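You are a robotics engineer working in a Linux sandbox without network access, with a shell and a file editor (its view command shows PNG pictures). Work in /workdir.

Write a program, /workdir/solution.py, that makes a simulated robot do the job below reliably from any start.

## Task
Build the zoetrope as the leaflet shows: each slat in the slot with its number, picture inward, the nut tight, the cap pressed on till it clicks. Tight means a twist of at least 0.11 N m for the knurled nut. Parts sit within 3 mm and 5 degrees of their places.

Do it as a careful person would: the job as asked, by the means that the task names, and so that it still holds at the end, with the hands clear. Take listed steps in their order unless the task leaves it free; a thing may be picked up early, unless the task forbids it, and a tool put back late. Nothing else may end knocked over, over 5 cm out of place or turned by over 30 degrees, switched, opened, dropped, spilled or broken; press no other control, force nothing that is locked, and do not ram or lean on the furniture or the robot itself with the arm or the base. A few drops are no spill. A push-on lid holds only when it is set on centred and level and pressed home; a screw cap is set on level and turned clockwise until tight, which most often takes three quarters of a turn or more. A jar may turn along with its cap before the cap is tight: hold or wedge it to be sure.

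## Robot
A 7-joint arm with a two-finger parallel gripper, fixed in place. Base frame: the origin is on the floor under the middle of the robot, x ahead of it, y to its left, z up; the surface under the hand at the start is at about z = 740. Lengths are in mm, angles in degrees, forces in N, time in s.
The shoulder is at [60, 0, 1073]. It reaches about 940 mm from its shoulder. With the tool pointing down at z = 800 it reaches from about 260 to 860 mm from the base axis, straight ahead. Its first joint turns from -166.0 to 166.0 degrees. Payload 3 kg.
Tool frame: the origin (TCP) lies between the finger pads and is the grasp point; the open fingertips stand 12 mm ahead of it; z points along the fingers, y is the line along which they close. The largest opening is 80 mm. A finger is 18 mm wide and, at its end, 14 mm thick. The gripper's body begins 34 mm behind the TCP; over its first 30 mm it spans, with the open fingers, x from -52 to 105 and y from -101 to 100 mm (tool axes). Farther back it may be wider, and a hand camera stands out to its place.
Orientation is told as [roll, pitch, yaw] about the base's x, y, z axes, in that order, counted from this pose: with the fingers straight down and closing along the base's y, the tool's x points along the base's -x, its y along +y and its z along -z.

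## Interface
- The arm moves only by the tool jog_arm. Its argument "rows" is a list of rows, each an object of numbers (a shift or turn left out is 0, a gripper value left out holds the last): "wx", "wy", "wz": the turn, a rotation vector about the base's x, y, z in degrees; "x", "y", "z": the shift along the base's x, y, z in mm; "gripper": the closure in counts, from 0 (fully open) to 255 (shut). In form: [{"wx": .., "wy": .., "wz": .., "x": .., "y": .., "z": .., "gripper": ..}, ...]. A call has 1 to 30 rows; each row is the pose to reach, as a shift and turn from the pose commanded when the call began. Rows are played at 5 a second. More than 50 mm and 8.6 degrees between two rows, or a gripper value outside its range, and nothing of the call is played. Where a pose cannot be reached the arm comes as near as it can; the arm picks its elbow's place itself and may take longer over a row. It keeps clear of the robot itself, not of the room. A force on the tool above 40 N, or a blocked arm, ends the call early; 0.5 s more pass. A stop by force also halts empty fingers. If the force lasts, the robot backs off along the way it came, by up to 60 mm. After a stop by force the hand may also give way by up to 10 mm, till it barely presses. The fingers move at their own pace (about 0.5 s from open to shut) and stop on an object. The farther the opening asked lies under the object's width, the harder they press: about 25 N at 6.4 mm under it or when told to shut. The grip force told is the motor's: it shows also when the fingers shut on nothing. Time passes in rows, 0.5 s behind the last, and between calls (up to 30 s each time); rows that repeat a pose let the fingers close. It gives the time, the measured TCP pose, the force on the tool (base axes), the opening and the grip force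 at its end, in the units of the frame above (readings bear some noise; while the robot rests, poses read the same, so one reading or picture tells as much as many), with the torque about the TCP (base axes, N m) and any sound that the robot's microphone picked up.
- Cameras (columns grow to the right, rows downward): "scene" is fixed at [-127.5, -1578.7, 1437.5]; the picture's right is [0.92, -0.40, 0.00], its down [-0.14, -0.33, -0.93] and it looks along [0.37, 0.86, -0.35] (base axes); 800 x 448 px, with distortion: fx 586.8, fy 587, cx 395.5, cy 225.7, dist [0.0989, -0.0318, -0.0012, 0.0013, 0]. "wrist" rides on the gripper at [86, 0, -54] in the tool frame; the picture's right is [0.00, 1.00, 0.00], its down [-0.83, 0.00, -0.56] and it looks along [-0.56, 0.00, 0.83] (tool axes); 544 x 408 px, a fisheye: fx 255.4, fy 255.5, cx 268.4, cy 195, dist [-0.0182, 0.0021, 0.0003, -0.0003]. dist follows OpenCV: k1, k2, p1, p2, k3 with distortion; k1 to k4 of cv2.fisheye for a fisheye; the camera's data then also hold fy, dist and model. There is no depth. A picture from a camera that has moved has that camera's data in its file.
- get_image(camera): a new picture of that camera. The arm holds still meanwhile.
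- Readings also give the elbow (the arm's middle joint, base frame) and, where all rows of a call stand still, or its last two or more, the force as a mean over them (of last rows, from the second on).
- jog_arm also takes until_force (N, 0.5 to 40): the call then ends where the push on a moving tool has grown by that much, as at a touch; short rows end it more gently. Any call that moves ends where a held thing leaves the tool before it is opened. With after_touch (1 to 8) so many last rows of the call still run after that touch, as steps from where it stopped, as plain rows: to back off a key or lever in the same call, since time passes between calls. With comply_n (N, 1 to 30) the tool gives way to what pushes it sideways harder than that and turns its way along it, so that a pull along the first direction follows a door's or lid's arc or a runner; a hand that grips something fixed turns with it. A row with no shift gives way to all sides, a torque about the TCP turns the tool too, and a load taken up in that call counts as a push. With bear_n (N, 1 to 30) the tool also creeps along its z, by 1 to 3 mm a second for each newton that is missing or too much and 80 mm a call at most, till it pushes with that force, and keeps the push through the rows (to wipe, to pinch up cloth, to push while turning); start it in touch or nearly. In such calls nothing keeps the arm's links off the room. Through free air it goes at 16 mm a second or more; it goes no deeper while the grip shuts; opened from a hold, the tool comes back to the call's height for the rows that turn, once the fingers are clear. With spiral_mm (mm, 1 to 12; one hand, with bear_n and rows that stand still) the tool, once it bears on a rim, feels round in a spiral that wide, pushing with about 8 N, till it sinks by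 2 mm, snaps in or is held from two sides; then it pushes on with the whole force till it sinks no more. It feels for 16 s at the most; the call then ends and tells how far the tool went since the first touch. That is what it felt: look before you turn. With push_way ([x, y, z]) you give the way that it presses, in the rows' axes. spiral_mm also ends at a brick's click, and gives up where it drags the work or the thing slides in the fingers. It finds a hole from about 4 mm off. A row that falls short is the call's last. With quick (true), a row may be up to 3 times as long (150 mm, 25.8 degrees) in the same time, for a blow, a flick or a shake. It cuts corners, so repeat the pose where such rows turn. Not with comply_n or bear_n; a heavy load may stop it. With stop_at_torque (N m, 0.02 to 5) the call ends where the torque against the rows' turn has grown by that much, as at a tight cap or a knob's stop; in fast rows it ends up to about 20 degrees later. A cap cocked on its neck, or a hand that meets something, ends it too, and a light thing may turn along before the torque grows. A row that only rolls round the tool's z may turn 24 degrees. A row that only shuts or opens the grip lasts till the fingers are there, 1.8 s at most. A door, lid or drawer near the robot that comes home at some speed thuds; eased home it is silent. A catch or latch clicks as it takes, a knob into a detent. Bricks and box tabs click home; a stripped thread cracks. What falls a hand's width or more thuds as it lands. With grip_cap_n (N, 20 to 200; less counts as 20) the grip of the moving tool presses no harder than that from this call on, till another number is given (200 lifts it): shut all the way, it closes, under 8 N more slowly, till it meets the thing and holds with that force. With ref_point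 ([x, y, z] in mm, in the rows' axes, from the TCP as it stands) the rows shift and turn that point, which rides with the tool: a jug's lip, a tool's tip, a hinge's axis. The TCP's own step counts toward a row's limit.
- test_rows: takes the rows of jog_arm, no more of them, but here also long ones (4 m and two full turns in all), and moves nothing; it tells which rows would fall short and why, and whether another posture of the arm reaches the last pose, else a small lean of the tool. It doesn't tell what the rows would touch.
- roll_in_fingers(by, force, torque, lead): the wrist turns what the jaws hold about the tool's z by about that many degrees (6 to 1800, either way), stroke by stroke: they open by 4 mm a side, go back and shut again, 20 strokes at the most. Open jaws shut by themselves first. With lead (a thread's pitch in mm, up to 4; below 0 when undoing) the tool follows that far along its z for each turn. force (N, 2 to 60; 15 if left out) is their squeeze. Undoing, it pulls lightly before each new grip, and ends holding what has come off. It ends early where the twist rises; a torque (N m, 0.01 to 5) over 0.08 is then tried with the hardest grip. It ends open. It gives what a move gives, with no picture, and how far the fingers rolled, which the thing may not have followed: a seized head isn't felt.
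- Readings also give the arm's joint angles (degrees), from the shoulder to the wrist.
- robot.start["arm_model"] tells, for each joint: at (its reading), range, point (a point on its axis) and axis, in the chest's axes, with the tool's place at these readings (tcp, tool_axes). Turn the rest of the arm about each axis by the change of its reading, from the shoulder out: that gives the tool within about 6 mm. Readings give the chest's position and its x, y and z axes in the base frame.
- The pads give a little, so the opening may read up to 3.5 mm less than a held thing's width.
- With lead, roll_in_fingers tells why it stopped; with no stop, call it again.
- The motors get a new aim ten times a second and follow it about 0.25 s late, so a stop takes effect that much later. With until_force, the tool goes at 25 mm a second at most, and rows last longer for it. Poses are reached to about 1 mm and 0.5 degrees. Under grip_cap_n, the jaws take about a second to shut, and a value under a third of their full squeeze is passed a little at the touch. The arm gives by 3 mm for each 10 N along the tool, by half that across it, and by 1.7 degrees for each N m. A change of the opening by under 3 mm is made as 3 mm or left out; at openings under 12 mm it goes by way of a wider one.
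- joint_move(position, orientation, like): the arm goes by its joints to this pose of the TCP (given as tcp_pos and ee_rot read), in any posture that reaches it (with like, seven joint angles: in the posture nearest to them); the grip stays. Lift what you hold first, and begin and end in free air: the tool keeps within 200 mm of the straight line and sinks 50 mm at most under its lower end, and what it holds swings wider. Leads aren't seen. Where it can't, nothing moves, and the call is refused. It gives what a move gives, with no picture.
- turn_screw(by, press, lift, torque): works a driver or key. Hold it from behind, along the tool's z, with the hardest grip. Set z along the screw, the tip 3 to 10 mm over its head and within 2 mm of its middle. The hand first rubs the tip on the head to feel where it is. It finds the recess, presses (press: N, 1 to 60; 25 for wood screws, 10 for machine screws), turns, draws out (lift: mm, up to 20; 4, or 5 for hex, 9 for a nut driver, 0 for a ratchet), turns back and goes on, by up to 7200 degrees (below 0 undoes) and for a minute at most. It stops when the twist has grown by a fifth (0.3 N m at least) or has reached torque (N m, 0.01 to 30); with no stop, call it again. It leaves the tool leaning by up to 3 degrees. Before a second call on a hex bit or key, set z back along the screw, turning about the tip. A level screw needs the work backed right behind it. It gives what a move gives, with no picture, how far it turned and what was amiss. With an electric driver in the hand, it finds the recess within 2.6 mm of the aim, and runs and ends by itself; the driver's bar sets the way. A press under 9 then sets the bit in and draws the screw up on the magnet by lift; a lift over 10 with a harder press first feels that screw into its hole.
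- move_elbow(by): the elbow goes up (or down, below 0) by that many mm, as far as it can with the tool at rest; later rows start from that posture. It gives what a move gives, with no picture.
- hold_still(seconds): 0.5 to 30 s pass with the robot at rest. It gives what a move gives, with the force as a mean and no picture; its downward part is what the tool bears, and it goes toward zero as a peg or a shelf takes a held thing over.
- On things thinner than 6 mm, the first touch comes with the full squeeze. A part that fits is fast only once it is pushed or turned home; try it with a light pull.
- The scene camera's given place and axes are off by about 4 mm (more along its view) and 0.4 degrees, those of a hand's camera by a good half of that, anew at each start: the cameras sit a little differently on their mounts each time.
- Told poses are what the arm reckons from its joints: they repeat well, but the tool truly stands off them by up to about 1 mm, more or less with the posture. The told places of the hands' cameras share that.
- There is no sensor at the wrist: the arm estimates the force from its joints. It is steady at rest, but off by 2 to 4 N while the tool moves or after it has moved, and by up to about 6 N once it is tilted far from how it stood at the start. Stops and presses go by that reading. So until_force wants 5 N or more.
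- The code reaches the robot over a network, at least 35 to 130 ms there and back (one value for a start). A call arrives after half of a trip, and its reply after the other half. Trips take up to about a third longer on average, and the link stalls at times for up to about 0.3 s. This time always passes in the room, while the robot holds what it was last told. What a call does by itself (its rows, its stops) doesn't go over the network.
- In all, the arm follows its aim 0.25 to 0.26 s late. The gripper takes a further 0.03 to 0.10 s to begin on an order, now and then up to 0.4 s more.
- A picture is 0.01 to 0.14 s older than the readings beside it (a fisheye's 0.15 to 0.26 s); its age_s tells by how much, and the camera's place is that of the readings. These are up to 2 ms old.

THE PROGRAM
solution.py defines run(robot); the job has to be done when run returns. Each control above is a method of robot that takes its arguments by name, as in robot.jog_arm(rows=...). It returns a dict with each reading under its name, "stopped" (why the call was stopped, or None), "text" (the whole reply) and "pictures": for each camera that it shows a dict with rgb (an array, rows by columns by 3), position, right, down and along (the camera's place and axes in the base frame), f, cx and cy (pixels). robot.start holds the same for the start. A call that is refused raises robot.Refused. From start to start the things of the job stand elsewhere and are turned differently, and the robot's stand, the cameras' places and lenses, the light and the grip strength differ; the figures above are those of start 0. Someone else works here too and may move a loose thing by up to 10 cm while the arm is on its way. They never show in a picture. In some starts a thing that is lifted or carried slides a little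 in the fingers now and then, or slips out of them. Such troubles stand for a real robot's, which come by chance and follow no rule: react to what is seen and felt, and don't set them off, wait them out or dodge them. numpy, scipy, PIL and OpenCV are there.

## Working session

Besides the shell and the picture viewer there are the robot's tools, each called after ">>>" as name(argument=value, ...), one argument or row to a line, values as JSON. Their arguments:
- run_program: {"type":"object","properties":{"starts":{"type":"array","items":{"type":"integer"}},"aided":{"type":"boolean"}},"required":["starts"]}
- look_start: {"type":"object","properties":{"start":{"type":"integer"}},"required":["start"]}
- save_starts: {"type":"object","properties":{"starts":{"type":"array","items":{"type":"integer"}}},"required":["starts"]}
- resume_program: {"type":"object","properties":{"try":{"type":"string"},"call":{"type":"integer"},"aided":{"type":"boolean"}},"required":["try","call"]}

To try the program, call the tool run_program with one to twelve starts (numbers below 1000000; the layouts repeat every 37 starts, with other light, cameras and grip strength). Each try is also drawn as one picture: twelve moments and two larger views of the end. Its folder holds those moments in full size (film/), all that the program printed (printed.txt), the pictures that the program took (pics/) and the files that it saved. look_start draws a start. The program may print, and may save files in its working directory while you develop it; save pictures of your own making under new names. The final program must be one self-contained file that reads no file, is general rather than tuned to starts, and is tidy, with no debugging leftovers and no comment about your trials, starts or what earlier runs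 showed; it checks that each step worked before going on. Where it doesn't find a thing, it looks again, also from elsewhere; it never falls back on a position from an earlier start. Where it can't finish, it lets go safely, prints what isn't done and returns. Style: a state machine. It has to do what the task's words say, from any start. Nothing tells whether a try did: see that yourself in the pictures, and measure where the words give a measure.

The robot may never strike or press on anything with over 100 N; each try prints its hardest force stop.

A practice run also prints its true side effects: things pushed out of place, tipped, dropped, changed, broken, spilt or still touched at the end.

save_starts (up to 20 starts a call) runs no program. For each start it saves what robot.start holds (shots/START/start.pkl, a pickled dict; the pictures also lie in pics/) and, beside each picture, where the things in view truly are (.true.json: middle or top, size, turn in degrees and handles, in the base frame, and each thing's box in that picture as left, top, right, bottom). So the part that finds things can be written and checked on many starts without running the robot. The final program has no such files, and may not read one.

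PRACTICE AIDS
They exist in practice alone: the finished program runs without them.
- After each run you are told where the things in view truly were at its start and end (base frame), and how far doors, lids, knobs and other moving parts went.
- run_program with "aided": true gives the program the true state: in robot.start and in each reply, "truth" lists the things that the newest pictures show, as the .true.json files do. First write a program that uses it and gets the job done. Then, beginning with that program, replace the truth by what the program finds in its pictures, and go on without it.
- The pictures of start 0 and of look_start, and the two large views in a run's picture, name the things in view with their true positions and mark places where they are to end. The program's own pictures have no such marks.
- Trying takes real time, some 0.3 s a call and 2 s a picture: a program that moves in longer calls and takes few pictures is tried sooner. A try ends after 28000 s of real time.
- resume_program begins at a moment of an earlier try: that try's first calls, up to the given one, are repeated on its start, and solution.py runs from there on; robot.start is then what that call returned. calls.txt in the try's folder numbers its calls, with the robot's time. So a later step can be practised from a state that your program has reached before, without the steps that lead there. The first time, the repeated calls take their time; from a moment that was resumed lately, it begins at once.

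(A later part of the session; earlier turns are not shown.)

```bash
cd /workdir && ls -la . src dev && cat build.sh && wc -l src/*.py
```

```text
.:
total 88
drwxr-xr-x 10 agent agent  4096 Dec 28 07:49 .
drwxr-xr-x 22 root  root   4096 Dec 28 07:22 ..
-rwxr-xr-x  1 agent agent   138 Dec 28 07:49 build.sh
drwxr-xr-x  2 agent agent  4096 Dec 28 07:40 data
drwxr-xr-x  2 agent agent  4096 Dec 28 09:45 dev
drwxr-xr-x  2 agent agent  4096 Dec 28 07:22 pics
drwxr-xr-x 65 agent agent  4096 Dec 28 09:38 runs
drwxr-xr-x 39 agent agent  4096 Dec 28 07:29 shots
-rw-r--r--  1 agent agent 25591 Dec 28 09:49 solution.py
drwxr-xr-x  2 agent agent  4096 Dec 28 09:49 src
drwxr-xr-x  3 agent agent  4096 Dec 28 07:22 start0
-rw-r--r--  1 agent agent   759 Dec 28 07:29 t1.py
drwxr-xr-x  2 agent agent  4096 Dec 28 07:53 tmp
-rw-r--r--  1 agent agent   678 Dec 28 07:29 tools_montage.py

dev:
total 180
drwxr-xr-x  2 agent agent  4096 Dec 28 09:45 .
drwxr-xr-x 10 agent agent  4096 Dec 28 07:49 ..
-rw-r--r--  1 agent agent  1498 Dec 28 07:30 base.py
-rw-r--r--  1 agent agent  3712 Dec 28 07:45 cal.py
-rw-r--r--  1 agent agent   481 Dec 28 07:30 e1.py
-rw-r--r--  1 agent agent  1126 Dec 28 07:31 e2.py
-rw-r--r--  1 agent agent  1630 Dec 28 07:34 e3.py
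-rw-r--r--  1 agent agent   970 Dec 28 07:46 m1.py
-rw-r--r--  1 agent agent   651 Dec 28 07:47 m2.py
-rw-r--r--  1 agent agent  1185 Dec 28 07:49 m3.py
-rw-r--r--  1 agent agent  1141 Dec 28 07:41 mos.py
-rw-r--r--  1 agent agent  1831 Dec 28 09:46 off.py
-rw-r--r--  1 agent agent  3661 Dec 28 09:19 old_edges.py
-rw-r--r--  1 agent agent   506 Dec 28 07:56 pm.py
-rw-r--r--  1 agent agent 25591 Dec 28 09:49 sol.py
-rw-r--r--  1 agent agent   923 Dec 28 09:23 t1.py
-rw-r--r--  1 agent agent  1070 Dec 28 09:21 t2.py
-rw-r--r--  1 agent agent   789 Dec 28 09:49 t3.py
-rw-r--r--  1 agent agent   628 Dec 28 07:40 truths.py
-rw-r--r--  1 agent agent  1836 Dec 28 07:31 vu.py
-rw-r--r--  1 agent agent  1620 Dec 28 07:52 x1.py
-rw-r--r--  1 agent agent  1451 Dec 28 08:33 x10.py
-rw-r--r--  1 agent agent   362 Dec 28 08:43 x11.py
-rw-r--r--  1 agent agent  2844 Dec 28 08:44 x12.py
-rw-r--r--  1 agent agent  1964 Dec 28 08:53 x13.py
-rw-r--r--  1 agent agent  4056 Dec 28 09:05 x14.py
-rw-r--r--  1 agent agent  3723 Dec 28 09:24 x15.py
-rw-r--r--  1 agent agent  1726 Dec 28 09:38 x15h.py
-rw-r--r--  1 agent agent  1574 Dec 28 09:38 x16.py
-rw-r--r--  1 agent agent   778 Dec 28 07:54 x2.py
-rw-r--r--  1 agent agent  1710 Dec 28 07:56 x3.py
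-rw-r--r--  1 agent agent  2587 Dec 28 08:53 x4.py
-rw-r--r--  1 agent agent  1333 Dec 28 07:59 x4r.py
-rw-r--r--  1 agent agent   564 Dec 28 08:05 x5.py
-rw-r--r--  1 agent agent   834 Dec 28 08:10 x6.py
-rw-r--r--  1 agent agent   763 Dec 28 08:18 x7.py
-rw-r--r--  1 agent agent  1655 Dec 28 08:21 x8.py
-rw-r--r--  1 agent agent  2421 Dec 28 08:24 x9.py
-rw-r--r--  1 agent agent  1753 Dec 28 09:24 xlib.py

src:
total 48
drwxr-xr-x  2 agent agent 4096 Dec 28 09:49 .
drwxr-xr-x 10 agent agent 4096 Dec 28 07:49 ..
-rw-r--r--  1 agent agent 1705 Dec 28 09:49 10_head.py
-rw-r--r--  1 agent agent   17 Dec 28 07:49 15_kit.py
-rw-r--r--  1 agent agent 3619 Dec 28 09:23 20_view.py
-rw-r--r--  1 agent agent 6481 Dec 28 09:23 30_arm.py
-rw-r--r--  1 agent agent 4184 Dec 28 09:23 40_calib.py
-rw-r--r--  1 agent agent 5875 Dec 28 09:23 50_edges.py
-rw-r--r--  1 agent agent 3710 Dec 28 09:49 60_survey.py
#!/bin/bash
# usage: build.sh [extra dev file...]  -> solution.py
cd /workdir; cat src/*.py "$@" > solution.py; cat src/*.py > dev/sol.py
   66 src/10_head.py
    1 src/15_kit.py
   83 src/20_view.py
  138 src/30_arm.py
   79 src/40_calib.py
  116 src/50_edges.py
   81 src/60_survey.py
  564 total
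```

```bash
cd /workdir && cat src/10_head.py src/15_kit.py src/20_view.py src/30_arm.py
```

```text
"""Builds the zoetrope of the leaflet, guided by the wrist camera alone.

Order: column, bearing, disk, collar, nut, cap, slats 1 to 12, hoop.
Lengths are in mm and angles in degrees, in the robot's base frame.
"""
from dataclasses import dataclass
from functools import cached_property

import cv2
import numpy as np
from scipy.optimize import least_squares, linear_sum_assignment
from scipy.signal import fftconvolve
from scipy.spatial.transform import Rotation

UP = np.array([0.0, 0.0, 1.0])
TOOL_DOWN = np.diag([-1.0, 1.0, -1.0])


class Setback(Exception):
    """A step did not work out and may be tried again."""


class GiveUp(Exception):
    """The job cannot be finished."""


# ---------------------------------------------------------------- geometry

def turn(vector):
    return Rotation.from_rotvec(vector, degrees=True).as_matrix()


def turn_between(start, end):
    return Rotation.from_matrix(end @ start.T).as_rotvec(degrees=True)


def heading(angle):
    a = np.radians(angle)
    return np.stack([np.cos(a), np.sin(a), np.zeros_like(a, float)], -1)


def bearing_of(vector):
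    return float(np.degrees(np.arctan2(vector[1], vector[0])))


def wrap(angle, period=360.0):
    return (angle + period / 2) % period - period / 2


def unit(vectors):
    return vectors / (np.linalg.norm(vectors, axis=-1, keepdims=True) + 1e-9)


def at(point, z):
    return np.array([point[0], point[1], z], float)


def apart(a, b):
    return float(np.hypot(a[0] - b[0], a[1] - b[1]))


def tool_axes(yaw, lean=0.0, roll=0.0):
    """The tool pointing down; a positive lean raises its camera side."""
    return Rotation.from_euler("xyz", [roll, lean, yaw], degrees=True).as_matrix() @ TOOL_DOWN


DISK_FLOOR = 6.2
# ---------------------------------------------------------------- pictures

@dataclass
class Shot:
    """A picture of the wrist camera, with the tool's pose and opening."""
    picture: dict
    place: np.ndarray
    axes: np.ndarray
    gap: float


class View:
    """A shot with the camera's errors taken out: its mount's shift and turn, and a bias of its told place."""

    def __init__(self, shot, errors):
        picture = shot.picture
        axes = np.stack([picture["right"], picture["down"], picture["along"]], 1)
        self.shot = shot
        self.origin = np.asarray(picture["position"], float) + axes @ errors[:3] - errors[6:9]
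        self.axes = axes @ turn(errors[3:6])
        self.focal = np.array([picture["f"], picture["fy"]])
        self.middle = np.array([picture["cx"], picture["cy"]])

    @cached_property
    def rgb(self):
        return self.shot.picture["rgb"].astype(np.float32)

    def _stretch(self, angle):
        k, s = self.shot.picture["dist"], angle * angle
        return 1 + s * (k[0] + s * (k[1] + s * (k[2] + s * k[3])))

    def pixels(self, points):
        local = (np.asarray(points, float) - self.origin) @ self.axes
        off = np.hypot(local[..., 0], local[..., 1]) + 1e-9
        angle = np.arctan2(off, local[..., 2])
        return self.middle + self.focal * local[..., :2] * (angle * self._stretch(angle) / off)[..., None]

    def rays(self, pixels):
        flat = (np.asarray(pixels, float) - self.middle) / self.focal
        bent = np.hypot(flat[..., 0], flat[..., 1]) + 1e-12
        angle = bent
        for _ in range(5):
            angle = bent / self._stretch(angle)
        local = np.concatenate([flat * (np.sin(angle) / bent)[..., None], np.cos(angle)[..., None]], -1)
        return local @ self.axes.T

    def on_level(self, pixels, z):
        rays = self.rays(pixels)
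        return self.origin + rays * ((z - self.origin[2]) / rays[..., 2])[..., None]

    def behind_hand(self, points):
        """Which points the palm or a finger hides."""
        eye = (self.origin - self.shot.place) @ self.shot.axes
        x, y, z = np.moveaxis((points - self.origin) @ self.shot.axes, -1, 0)
        front = (eye[0] - 9) / np.maximum(-x, 1e-6)
        back = np.minimum(front * (eye[0] + 9) / (eye[0] - 9), 1)
        depth, half = eye[2] + front * z, self.shot.gap / 2
        finger = ((depth < 14) & (abs(eye[1] + back * y) > half - 1.5)
                  & (abs(eye[1] + front * y) < half + 17 + 0.75 * np.clip(-2 - depth, 0, 18)))
        return (front < 1) & (finger | (depth < -29))

    def sample(self, points, image=None):
        """The colours at these points, and which of them are in sight."""
        pixels = self.pixels(points)
        grid = pixels.astype(np.float32).reshape(-1, pixels.shape[-2], 2)
        image = self.rgb if image is None else image
        values = cv2.remap(image, grid, None, cv2.INTER_LINEAR, borderMode=cv2.BORDER_REPLICATE)
        shown = ((pixels > 1) & (pixels < np.array(image.shape[1::-1]) - 2)).all(-1)
        shown &= np.linalg.norm((pixels - self.middle) / self.focal, axis=-1) < 1.05
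        return values.reshape(pixels.shape[:-1] + image.shape[2:]), shown & ~self.behind_hand(points)


def level_grid(centre, z, half, step):
    """Points of a level square; rows run along x and columns along y."""
    ticks = np.arange(-round(half / step), round(half / step) + 1) * step
    x, y = np.meshgrid(centre[0] + ticks, centre[1] + ticks, indexing="ij")
    return np.stack([x, y, np.full_like(x, z, float)], -1)


def blur(image, sigma):
    return cv2.GaussianBlur(image, (0, 0), sigma)


# ---------------------------------------------------------------- the arm

class Chain:
    """The arm's kinematics, from the model that the robot tells at the start."""

    def __init__(self, start):
        model = start["arm_model"]
        chest = np.array(start["chest position"], float)
        axes = np.array(start["chest axes"], float).T
        self.rest = np.array(model["at"], float)
        self.limits = np.array(model["range"], float)
        self.points = chest + np.array(model["point"], float) @ axes.T
        self.axes = np.array(model["axis"], float) @ axes.T
        self.axes /= np.linalg.norm(self.axes, axis=1, keepdims=True)
        self.tcp = chest + axes @ model["tcp"]
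        self.tool = axes @ np.array(model["tool_axes"], float).T
        self.shoulder = self.points[1]
        self.cross = np.array([np.cross(np.eye(3), axis) for axis in self.axes])

    def forward(self, joints):
        """The tool's place and axes, and each joint's point and axis."""
        spin, shift = np.eye(3), np.zeros(3)
        points, axes = np.empty((7, 3)), np.empty((7, 3))
        for i, a in enumerate(np.radians(joints - self.rest)):
            points[i], axes[i] = spin @ self.points[i] + shift, spin @ self.axes[i]
            k = self.cross[i]
            spin = spin @ (np.eye(3) + np.sin(a) * k + (1 - np.cos(a)) * k @ k)
            shift = points[i] - spin @ self.points[i]
        return spin @ self.tcp + shift, spin @ self.tool, points, axes

    def azimuth(self, point):
        return bearing_of(point - self.shoulder)

    def polar(self, reach, azimuth, z):
        return at(self.shoulder + reach * heading(azimuth), z)

    def solve(self, place, axes, near=None):
        """Elbow-up joint angles for a pose, or None if it is out of reach."""
        behind = place - 207 * axes[:, 2] - self.shoulder
        along = behind @ axes[:, 2]
        if np.hypot(along, np.sqrt(max(behind @ behind - along ** 2, 0)) - 88) > 717:
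            return None
        if near is None:
            azimuth = bearing_of(behind)
            roll = wrap(azimuth - bearing_of(axes[:, 1]) + 90 + 45) - 45
            near = [azimuth, 20, 0, 110, 0, 45, roll]
        joints = np.array(near, float)
        for _ in range(40):
            tip, tool, points, pivots = self.forward(joints)
            miss = np.r_[place - tip, 200 * np.radians(turn_between(tool, axes)), -30 * np.radians(joints[2])]
            if np.linalg.norm(miss[:6]) < 0.3 and abs(miss[6]) < 3:
                break
            slope = np.vstack([np.cross(pivots, tip - points).T, 200 * pivots.T, 30 * np.eye(7)[2]])
            step = np.degrees(np.linalg.solve(slope.T @ slope + 20 * np.eye(7), slope.T @ miss))
            joints += step * min(1.0, 25 / (np.abs(step).max() + 1e-9))
            joints[3] = max(joints[3], 33.0)
        else:
            return None
        inside = (joints > self.limits[:, 0] + 4) & (joints < self.limits[:, 1] - 4)
        return joints if inside.all() else None


class Arm:
    """Moves in absolute poses, and keeps track of the pose last commanded."""

    def __init__(self, robot):
        self.robot = robot
        self.chain = Chain(robot.start)
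        self.errors = np.zeros(9)
        self.sounds = []
        self._note(robot.start)
        self.aim, self.aim_axes = self.place, self.axes

    def _note(self, reply):
        self.reply = reply
        self.place = np.array(reply["tcp_pos"], float)
        roll, lean, yaw = reply["ee_rot"]
        self.axes = tool_axes(yaw, lean, roll)
        self.joints = np.array(reply["joint angles"], float)
        self.force = np.array(reply["wrist_force"], float)
        self.gap = float(reply["finger_gap"])
        return reply

    def call(self, name, **arguments):
        """A control that leaves the commanded pose where the tool ends up."""
        self._note(getattr(self.robot, name)(**arguments))
        self.aim, self.aim_axes = self.place, self.axes
        return self.reply

    def play(self, poses, opening=None, **options):
        """Plays poses as rows; tells whether all of them were reached."""
        for first in range(0, len(poses), 30):
            rows = []
            for place, axes in poses[first:first + 30]:
                values = np.r_[place - self.aim, turn_between(self.aim_axes, axes)]
                rows.append(dict(zip(("x", "y", "z", "wx", "wy", "wz"), map(float, values))))
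                if opening is not None:
                    rows[-1]["gripper"] = int(round(255 * (1 - opening / 80)))
            reply = self._note(self.robot.jog_arm(rows=rows, **options))
            if reply["stopped"] or "out of reach" in reply["text"] or "bear_n" in options:
                self.aim, self.aim_axes = self.place, self.axes
                return False
            self.aim, self.aim_axes = place, axes
        return True

    def line(self, place, axes=None, step=25.0, swing=6.0, rest=0, **options):
        """A straight move, of at most step mm and swing degrees a row."""
        shift = np.asarray(place, float) - self.aim
        spin = np.zeros(3) if axes is None else turn_between(self.aim_axes, axes)
        count = int(max(1, np.ceil(np.linalg.norm(shift) / step), np.ceil(np.linalg.norm(spin) / swing)))
        shares = [i / count for i in range(1, count + 1)] + [1.0] * rest
        return self.play([(self.aim + s * shift, turn(s * spin) @ self.aim_axes) for s in shares], **options)

    def shift(self, by, **options):
        return self.line(self.aim + by, **options)

    def fingers(self, opening, rows=3):
        self.play([(self.aim, self.aim_axes)] * rows, opening)

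    def swing_to(self, place, axes, joints):
        """A move by the joints, which also sets the elbow right."""
        angles = Rotation.from_matrix(axes @ TOOL_DOWN).as_euler("xyz", degrees=True)
        reply = self.call("joint_move", position=[float(v) for v in place],
                          orientation=[float(v) for v in angles], like=[float(v) for v in joints])
        if reply["stopped"] or np.linalg.norm(self.place - place) > 4:
            return False
        self.aim, self.aim_axes = np.array(place, float), axes
        return True

    def settle(self, seconds=0.5):
        self._note(self.robot.hold_still(seconds=seconds))

    def look(self):
        self.settle()
        picture = self.robot.get_image(camera="wrist")["pictures"]["wrist"]
        return View(Shot(picture, self.place, self.axes, self.gap), self.errors)
```

```bash
cd /workdir && cat src/40_calib.py src/50_edges.py src/60_survey.py
```

```text
# ---------------------------------------------------------------- camera calibration

def match_patches(views, centre, z, half, search, ring):
    """Pairs of pixels that show the same mark on a level ring round the centre."""
    grid = level_grid(centre, z, half, 1.0)
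    radius = np.hypot(grid[..., 0] - centre[0], grid[..., 1] - centre[1])
    patch, margin = 12, 13 + search
    usable = (radius > ring[0]) & (radius < ring[1])
    usable &= np.pad(np.ones(np.array(radius.shape) - 2 * margin, bool), margin)
    plans, seen = [], []
    for view in views:
        plan, shown = view.sample(grid, np.log(view.rgb.mean(2) + 8))
        shown &= np.linalg.norm(grid - view.origin, axis=-1) < 1.7 * (view.origin[2] - z)
        plans.append(blur(plan, 1.2) - blur(plan, 5))
        seen.append(usable & (cv2.erode(shown.astype(np.uint8), np.ones((25, 25))) > 0))
    pairs = []
    for a, plan in enumerate(plans):
        corners = cv2.goodFeaturesToTrack(plan, 80, 0.002, 14, mask=seen[a].astype(np.uint8), blockSize=7)
        for u, v in [] if corners is None else corners[:, 0].astype(int):
            mark = plan[v - patch:v + patch + 1, u - patch:u + patch + 1]
            for b in (b for b in range(a + 1, len(plans)) if seen[b][v, u]):
                wide = patch + search
                fit = cv2.matchTemplate(plans[b][v - wide:v + wide + 1, u - wide:u + wide + 1], mark,
                                        cv2.TM_CCOEFF_NORMED)
                _, best, _, (j, i) = cv2.minMaxLoc(fit)
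                if best < 0.75 or min(i, j) == 0 or max(i, j) == 2 * search:
                    continue
                n = fit[i - 1:i + 2, j - 1:j + 2]
                mixed = (n[2, 2] + n[0, 0] - n[2, 0] - n[0, 2]) / 4
                curve = np.array([[n[2, 1] + n[0, 1] - 2 * best, mixed], [mixed, n[1, 2] + n[1, 0] - 2 * best]])
                if np.linalg.eigvalsh(-curve)[0] < 0.02:
                    continue
                peak = np.array([i, j]) - search - np.linalg.solve(curve, [n[2, 1] - n[0, 1], n[1, 2] - n[1, 0]]) / 2
                pairs.append((a, b, z, *views[a].pixels(grid[v, u]), *views[b].pixels(grid[v, u] + [*peak, 0])))
    return pairs


def place_bias(shots):
    """By how much the camera's told places stand off the arm's readings, level."""
    slopes = np.vstack([np.c_[np.eye(3)[:, :2], shot.axes] for shot in shots])
    offsets = np.concatenate([shot.picture["position"] - shot.place for shot in shots])
    return np.r_[np.linalg.lstsq(slopes, offsets, rcond=None)[0][:2], 0]


def calibrate(shots, centre, table):
    """The camera's errors and the table's height that make these shots of the disk agree.

    Also tells the median disagreement that is left, in mm.
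    """
    unknown, bias = np.zeros(9), place_bias(shots)
    spread = np.array([30, 30, 30, 3, 3, 3, 30, 10, 10.0])
    for search, scale in ((13, 1.0), (4, 0.3)):
        views = [View(shot, np.r_[unknown[:6], bias]) for shot in shots]
        level = table + unknown[6]
        pairs = np.array(match_patches(views, centre, level + DISK_FLOOR, 100, search, (35, 68))
                         + match_patches(views, centre, level, 230, search, (125, 260)))
        if len(pairs) < 100:
            return np.zeros(9), table, np.inf
        heights = pairs[:, 2] - level

        def spots(x, which, pixels):
            normal = np.array([x[7] / 1000, x[8] / 1000, 1])
            found = np.empty((len(pairs), 2))
            for k, shot in enumerate(shots):
                view, mine = View(shot, np.r_[x[:6], bias]), which == k
                rays = view.rays(pixels[mine])
                depth = ((at(centre, table + x[6]) - view.origin) @ normal + heights[mine]) / (rays @ normal)
                found[mine] = (view.origin + rays * depth[:, None])[:, :2]
            return found

        def misfit(x):
            gaps = spots(x, pairs[:, 0], pairs[:, 3:5]) - spots(x, pairs[:, 1], pairs[:, 5:7])
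            return np.r_[gaps.ravel(), x / spread]

        result = least_squares(misfit, unknown, loss="cauchy", f_scale=scale)
        unknown = result.x
    return np.r_[unknown[:6], bias], table + unknown[6], float(np.median(np.abs(result.fun)))


# ---------------------------------------------------------------- fitting outlines

def edge_offsets(view, points, normals, reach, lines):
    """How far along its normal each point's sharpest edge (or dark line) lies, and how sharp it is."""
    pixel = np.linalg.norm(points - view.origin, axis=1) / view.focal[0]
    count = int(np.ceil(3 * reach / pixel.min())) + 5
    ticks = np.arange(-count, count + 1) * pixel[:, None] / 3
    line = points[:, None] + ticks[..., None] * normals[:, None]
    along = (unit(np.cross(normals, points - view.origin)) * pixel[:, None])[:, None]
    colours, shown = view.sample(line)
    colours = (colours + view.sample(line + along)[0] + view.sample(line - along)[0]) / 3
    if lines:
        bright = np.log(cv2.GaussianBlur(colours.max(2), (0, 0), 1.5, sigmaY=1e-3) + 10)
        sharp = (bright[:, 8:] + bright[:, :-8]) / 2 - bright[:, 4:-4]
    else:
        colours = cv2.GaussianBlur(colours, (0, 0), 1.5, sigmaY=1e-3)
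        change = np.linalg.norm(colours[:, 5:-3] - colours[:, 3:-5], axis=2)
        sharp = change / (np.linalg.norm(colours, axis=2).mean(1, keepdims=True) + 10)
    ticks, each = ticks[:, 4:-4], np.arange(len(points))
    near = (abs(ticks) <= reach + pixel[:, None] / 2) & shown[:, :-8] & shown[:, 8:]
    peak = (sharp * near)[:, 1:-1].argmax(1) + 1
    before, top, after = (sharp[each, peak + k] for k in (-1, 0, 1))
    bend = np.minimum(before + after - 2 * top, -1e-9)
    offsets = ticks[each, peak] + pixel / 3 * np.clip((before - after) / (2 * bend), -1, 1)
    in_sight = near[:, count - 4]
    return offsets, np.where(in_sight & near[each, peak] & (top >= before) & (top >= after), top, 0.0), in_sight


def robust_solve(slopes, values, weights, scale, spread, expected):
    """Weighted least squares that lets go of outliers and keeps within a spread of what is expected."""
    answer, stiff = np.zeros(slopes.shape[1]), (scale / spread) ** 2
    for width in (4, 2, 1, 1, 1):
        w = weights / (1 + ((values - slopes @ answer) / (width * scale)) ** 2) ** 2
        answer = np.linalg.solve((slopes.T * w) @ slopes + np.diag(stiff), (slopes.T * w) @ values + stiff * expected)
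    return answer, values - slopes @ answer


@dataclass
class Fit:
    """A fitted model, with masks (view by point) of the points in sight and of those on an edge."""
    x: np.ndarray
    seen: np.ndarray
    met: np.ndarray

    def share(self, least=12):
        return self.met.sum() / max(self.seen.sum(), least)


def fit_outline(views, outline, start, spread, reach, lines=False):
    """Moves a model onto the edges in the pictures.

    outline(x, eye) gives points, their tangents and a mask of those that show from the eye.
    """
    start, spread = np.array(start, float), np.array(spread, float)
    x = start.copy()
    for reach in (reach, max(reach / 2, 1.0), max(reach / 4, 1.0), 1.0):
        slopes, values, weights, seen = [], [], [], []
        for view in views:
            points, tangents, facing = outline(x, view.origin)
            normals = unit(np.cross(tangents, points - view.origin))
            offsets, sharp, in_sight = edge_offsets(view, points, normals, reach, lines)
            moved = [outline(x + 0.01 * step, view.origin)[0] - points for step in np.eye(len(x))]
            slopes.append(np.einsum("kij,ij->ik", moved, normals) / 0.01)
            values.append(offsets)
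            weights.append(np.clip(sharp / (0.15 if lines else 0.08), 0, 1) ** 2 * facing)
            seen.append(in_sight & facing)
        slopes, values, weights = map(np.concatenate, (slopes, values, weights))
        step, left = robust_solve(slopes, values, weights, reach / 4, spread, start - x)
        x = x + step
    return Fit(x, np.array(seen), ((weights > 0.1) & (abs(left) < 0.6)).reshape(len(views), -1))


def drum_outline(x, eye):
    """The dark lines between the disk's sectors; x holds the floor's middle and the heading of slot 1."""
    angle, radius = (m.ravel() for m in np.meshgrid(x[3] + 15 + 30 * np.arange(12), np.arange(34, 76, 4.0)))
    out = heading(angle)
    return x[:3] + radius[:, None] * out, out, np.ones(len(out), bool)


def hoop_outline(x, eye):
    """x holds the middle of the hoop's top and its tilt."""
    axes = turn([x[3], x[4], 0])
    out = heading(np.arange(0, 360, 4.0)) @ axes.T
    outer, inner, skirt = x[:3] + x[5] * out, x[:3] + x[6] * out, x[:3] + x[7] * out - 14 * axes[:, 2]
    wall_shows = ((eye - outer) * (out + 0.1 * axes[:, 2])).sum(1) > 0
    far = -(unit(eye - inner) * out).sum(1)
    return (np.r_[outer, skirt, inner], np.tile(np.cross(axes[:, 2], out), (3, 1)),
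            np.r_[~wall_shows, wall_shows, (far < 0.1) | (far > 0.8)])


def slat_leans(views, drum):
    """How far each slat leans outward, by the top edge of its white panel; nan where it is not seen."""
    leans = np.arange(-6.5, 6.6, 0.25)
    across = np.r_[-17:-10:2, 11:18:2]
    rise = 65.5 + np.array([-2.6, -1.0, 1.0, 2.6])
    found = np.full(12, np.nan)
    for k in range(12):
        out = heading(drum[3] - 30 * k)
        up = np.cos(np.radians(leans))[:, None] * UP + np.sin(np.radians(leans))[:, None] * out
        foot = drum[:3] + 85.4 * out + across[:, None] * np.cross(UP, out)
        points = foot + rise[:, None, None] * up[:, None, None]
        total, weight = 0.0, 0.0
        for view in views:
            facing = -unit(view.origin - points.mean((0, 1, 2))) @ out
            colours, shown = view.sample(points)
            if facing < 0.25 or not shown.all():
                continue
            bright = np.log(colours.min(-1) + 10).mean(-1)
            contrast = bright[:, :2].mean(1) - bright[:, 2:].mean(1)
            if contrast.max() > 0.4:
                total, weight = total + facing * leans[contrast.argmax()], weight + facing
        if weight:
            found[k] = total / weight
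    return found


# ---------------------------------------------------------------- finding things

TINTS = {"wood": (0.0, 0.0), "brown": (0.29, -0.09), "grey": (-0.18, -0.40), "green": (-0.53, -0.26),
         "red": (0.70, -0.28), "brass": (0.07, 0.55)}


def tone_of(colours):
    """Red over green, green over blue, and brightness, all as logarithms."""
    r, g, b = np.moveaxis(np.log(colours + 4), -1, 0)
    return np.stack([r - g, g - b, g], -1)


def wood_tone(views, centre, table):
    ring = at(centre, table) + np.array([115, 125, 135])[:, None, None] * heading(np.arange(0, 360, 5.0))
    return np.median(np.concatenate([tone_of(c[shown]) for c, shown in (view.sample(ring) for view in views)]), 0)


def likeness(tone, tint):
    """How much a tone, told against the bench's wood, looks like a tint and like no other."""
    near = {name: np.exp(-((tone[..., 0] - a) ** 2 + (tone[..., 1] - b) ** 2) / (0.008 + 0.09 * (a * a + b * b)))
            for name, (a, b) in TINTS.items()}
    return near[tint] / (sum(near.values()) + 0.03)


def ring_mean(image, step, inner, outer, twist=0):
    """The mean over a ring round each point, optionally unwinding a phase that goes round with it."""
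    x, y = np.mgrid[-int(outer / step):int(outer / step) + 1, -int(outer / step):int(outer / step) + 1] * step
    kernel = ((np.hypot(x, y) >= inner) & (np.hypot(x, y) <= outer)).astype(float)
    if twist:
        return fftconvolve(image, kernel * np.exp(1j * twist * np.arctan2(-y, -x)) / kernel.sum(), "same")
    return cv2.filter2D(image.astype(np.float32), -1, kernel / kernel.sum())


class Plan:
    """What several views show on one level of a square of the bench."""

    def __init__(self, views, centre, z, half, step, wood=np.zeros(3)):
        self.grid, self.step = level_grid(centre, z, half, step), step
        self.colours, self.weights = [], []
        for view in views:
            colours, shown = view.sample(self.grid)
            steep = unit(view.origin - self.grid)[..., 2]
            self.colours.append(colours)
            self.weights.append((shown * np.clip(steep - 0.4, 0, 1) ** 2).astype(np.float32))
        self.wood = wood.astype(np.float32)

    def mean(self, measure):
        """The views' weighted mean of a measure of colour."""
        return sum(w * measure(c) for c, w in zip(self.colours, self.weights)) / (sum(self.weights) + 0.01)

    def tint(self, name):
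        return self.mean(lambda colours: likeness(tone_of(colours) - self.wood, name))

    def peaks(self, score, least, spacing, most=6):
        """The best places of a score, with their scores."""
        score, found = score.copy(), []
        while len(found) < most and score.max() > least:
            place = self.grid[np.unravel_index(score.argmax(), score.shape)]
            found.append((place, float(score.max())))
            score[np.hypot(*(self.grid - place)[..., :2].T).T < spacing] = -1
        return found


def rainbow(colours):
    return (colours @ np.exp(2j * np.pi * np.arange(3) / 3)) / (colours.sum(-1) + 20)


def spot_disk(plan):
    """The disk's middle and the heading of slot 1, by its ring of hues; None if it does not show."""
    swirl = ring_mean(plan.mean(rainbow), plan.step, 28, 78, twist=1)
    index = np.unravel_index(abs(swirl).argmax(), swirl.shape)
    return np.r_[plan.grid[index], np.degrees(np.angle(swirl[index])), abs(swirl[index])]


def spot_round(plan, tint, inner, outer):
    """Places where a ring or disc of this tint stands out from what is round it."""
    alike = plan.tint(tint)
    score = ring_mean(alike, plan.step, inner, 0.9 * outer) - ring_mean(alike, plan.step, outer + 6, outer + 18)
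    return plan.peaks(score, 0.15, max(outer, 25))
```

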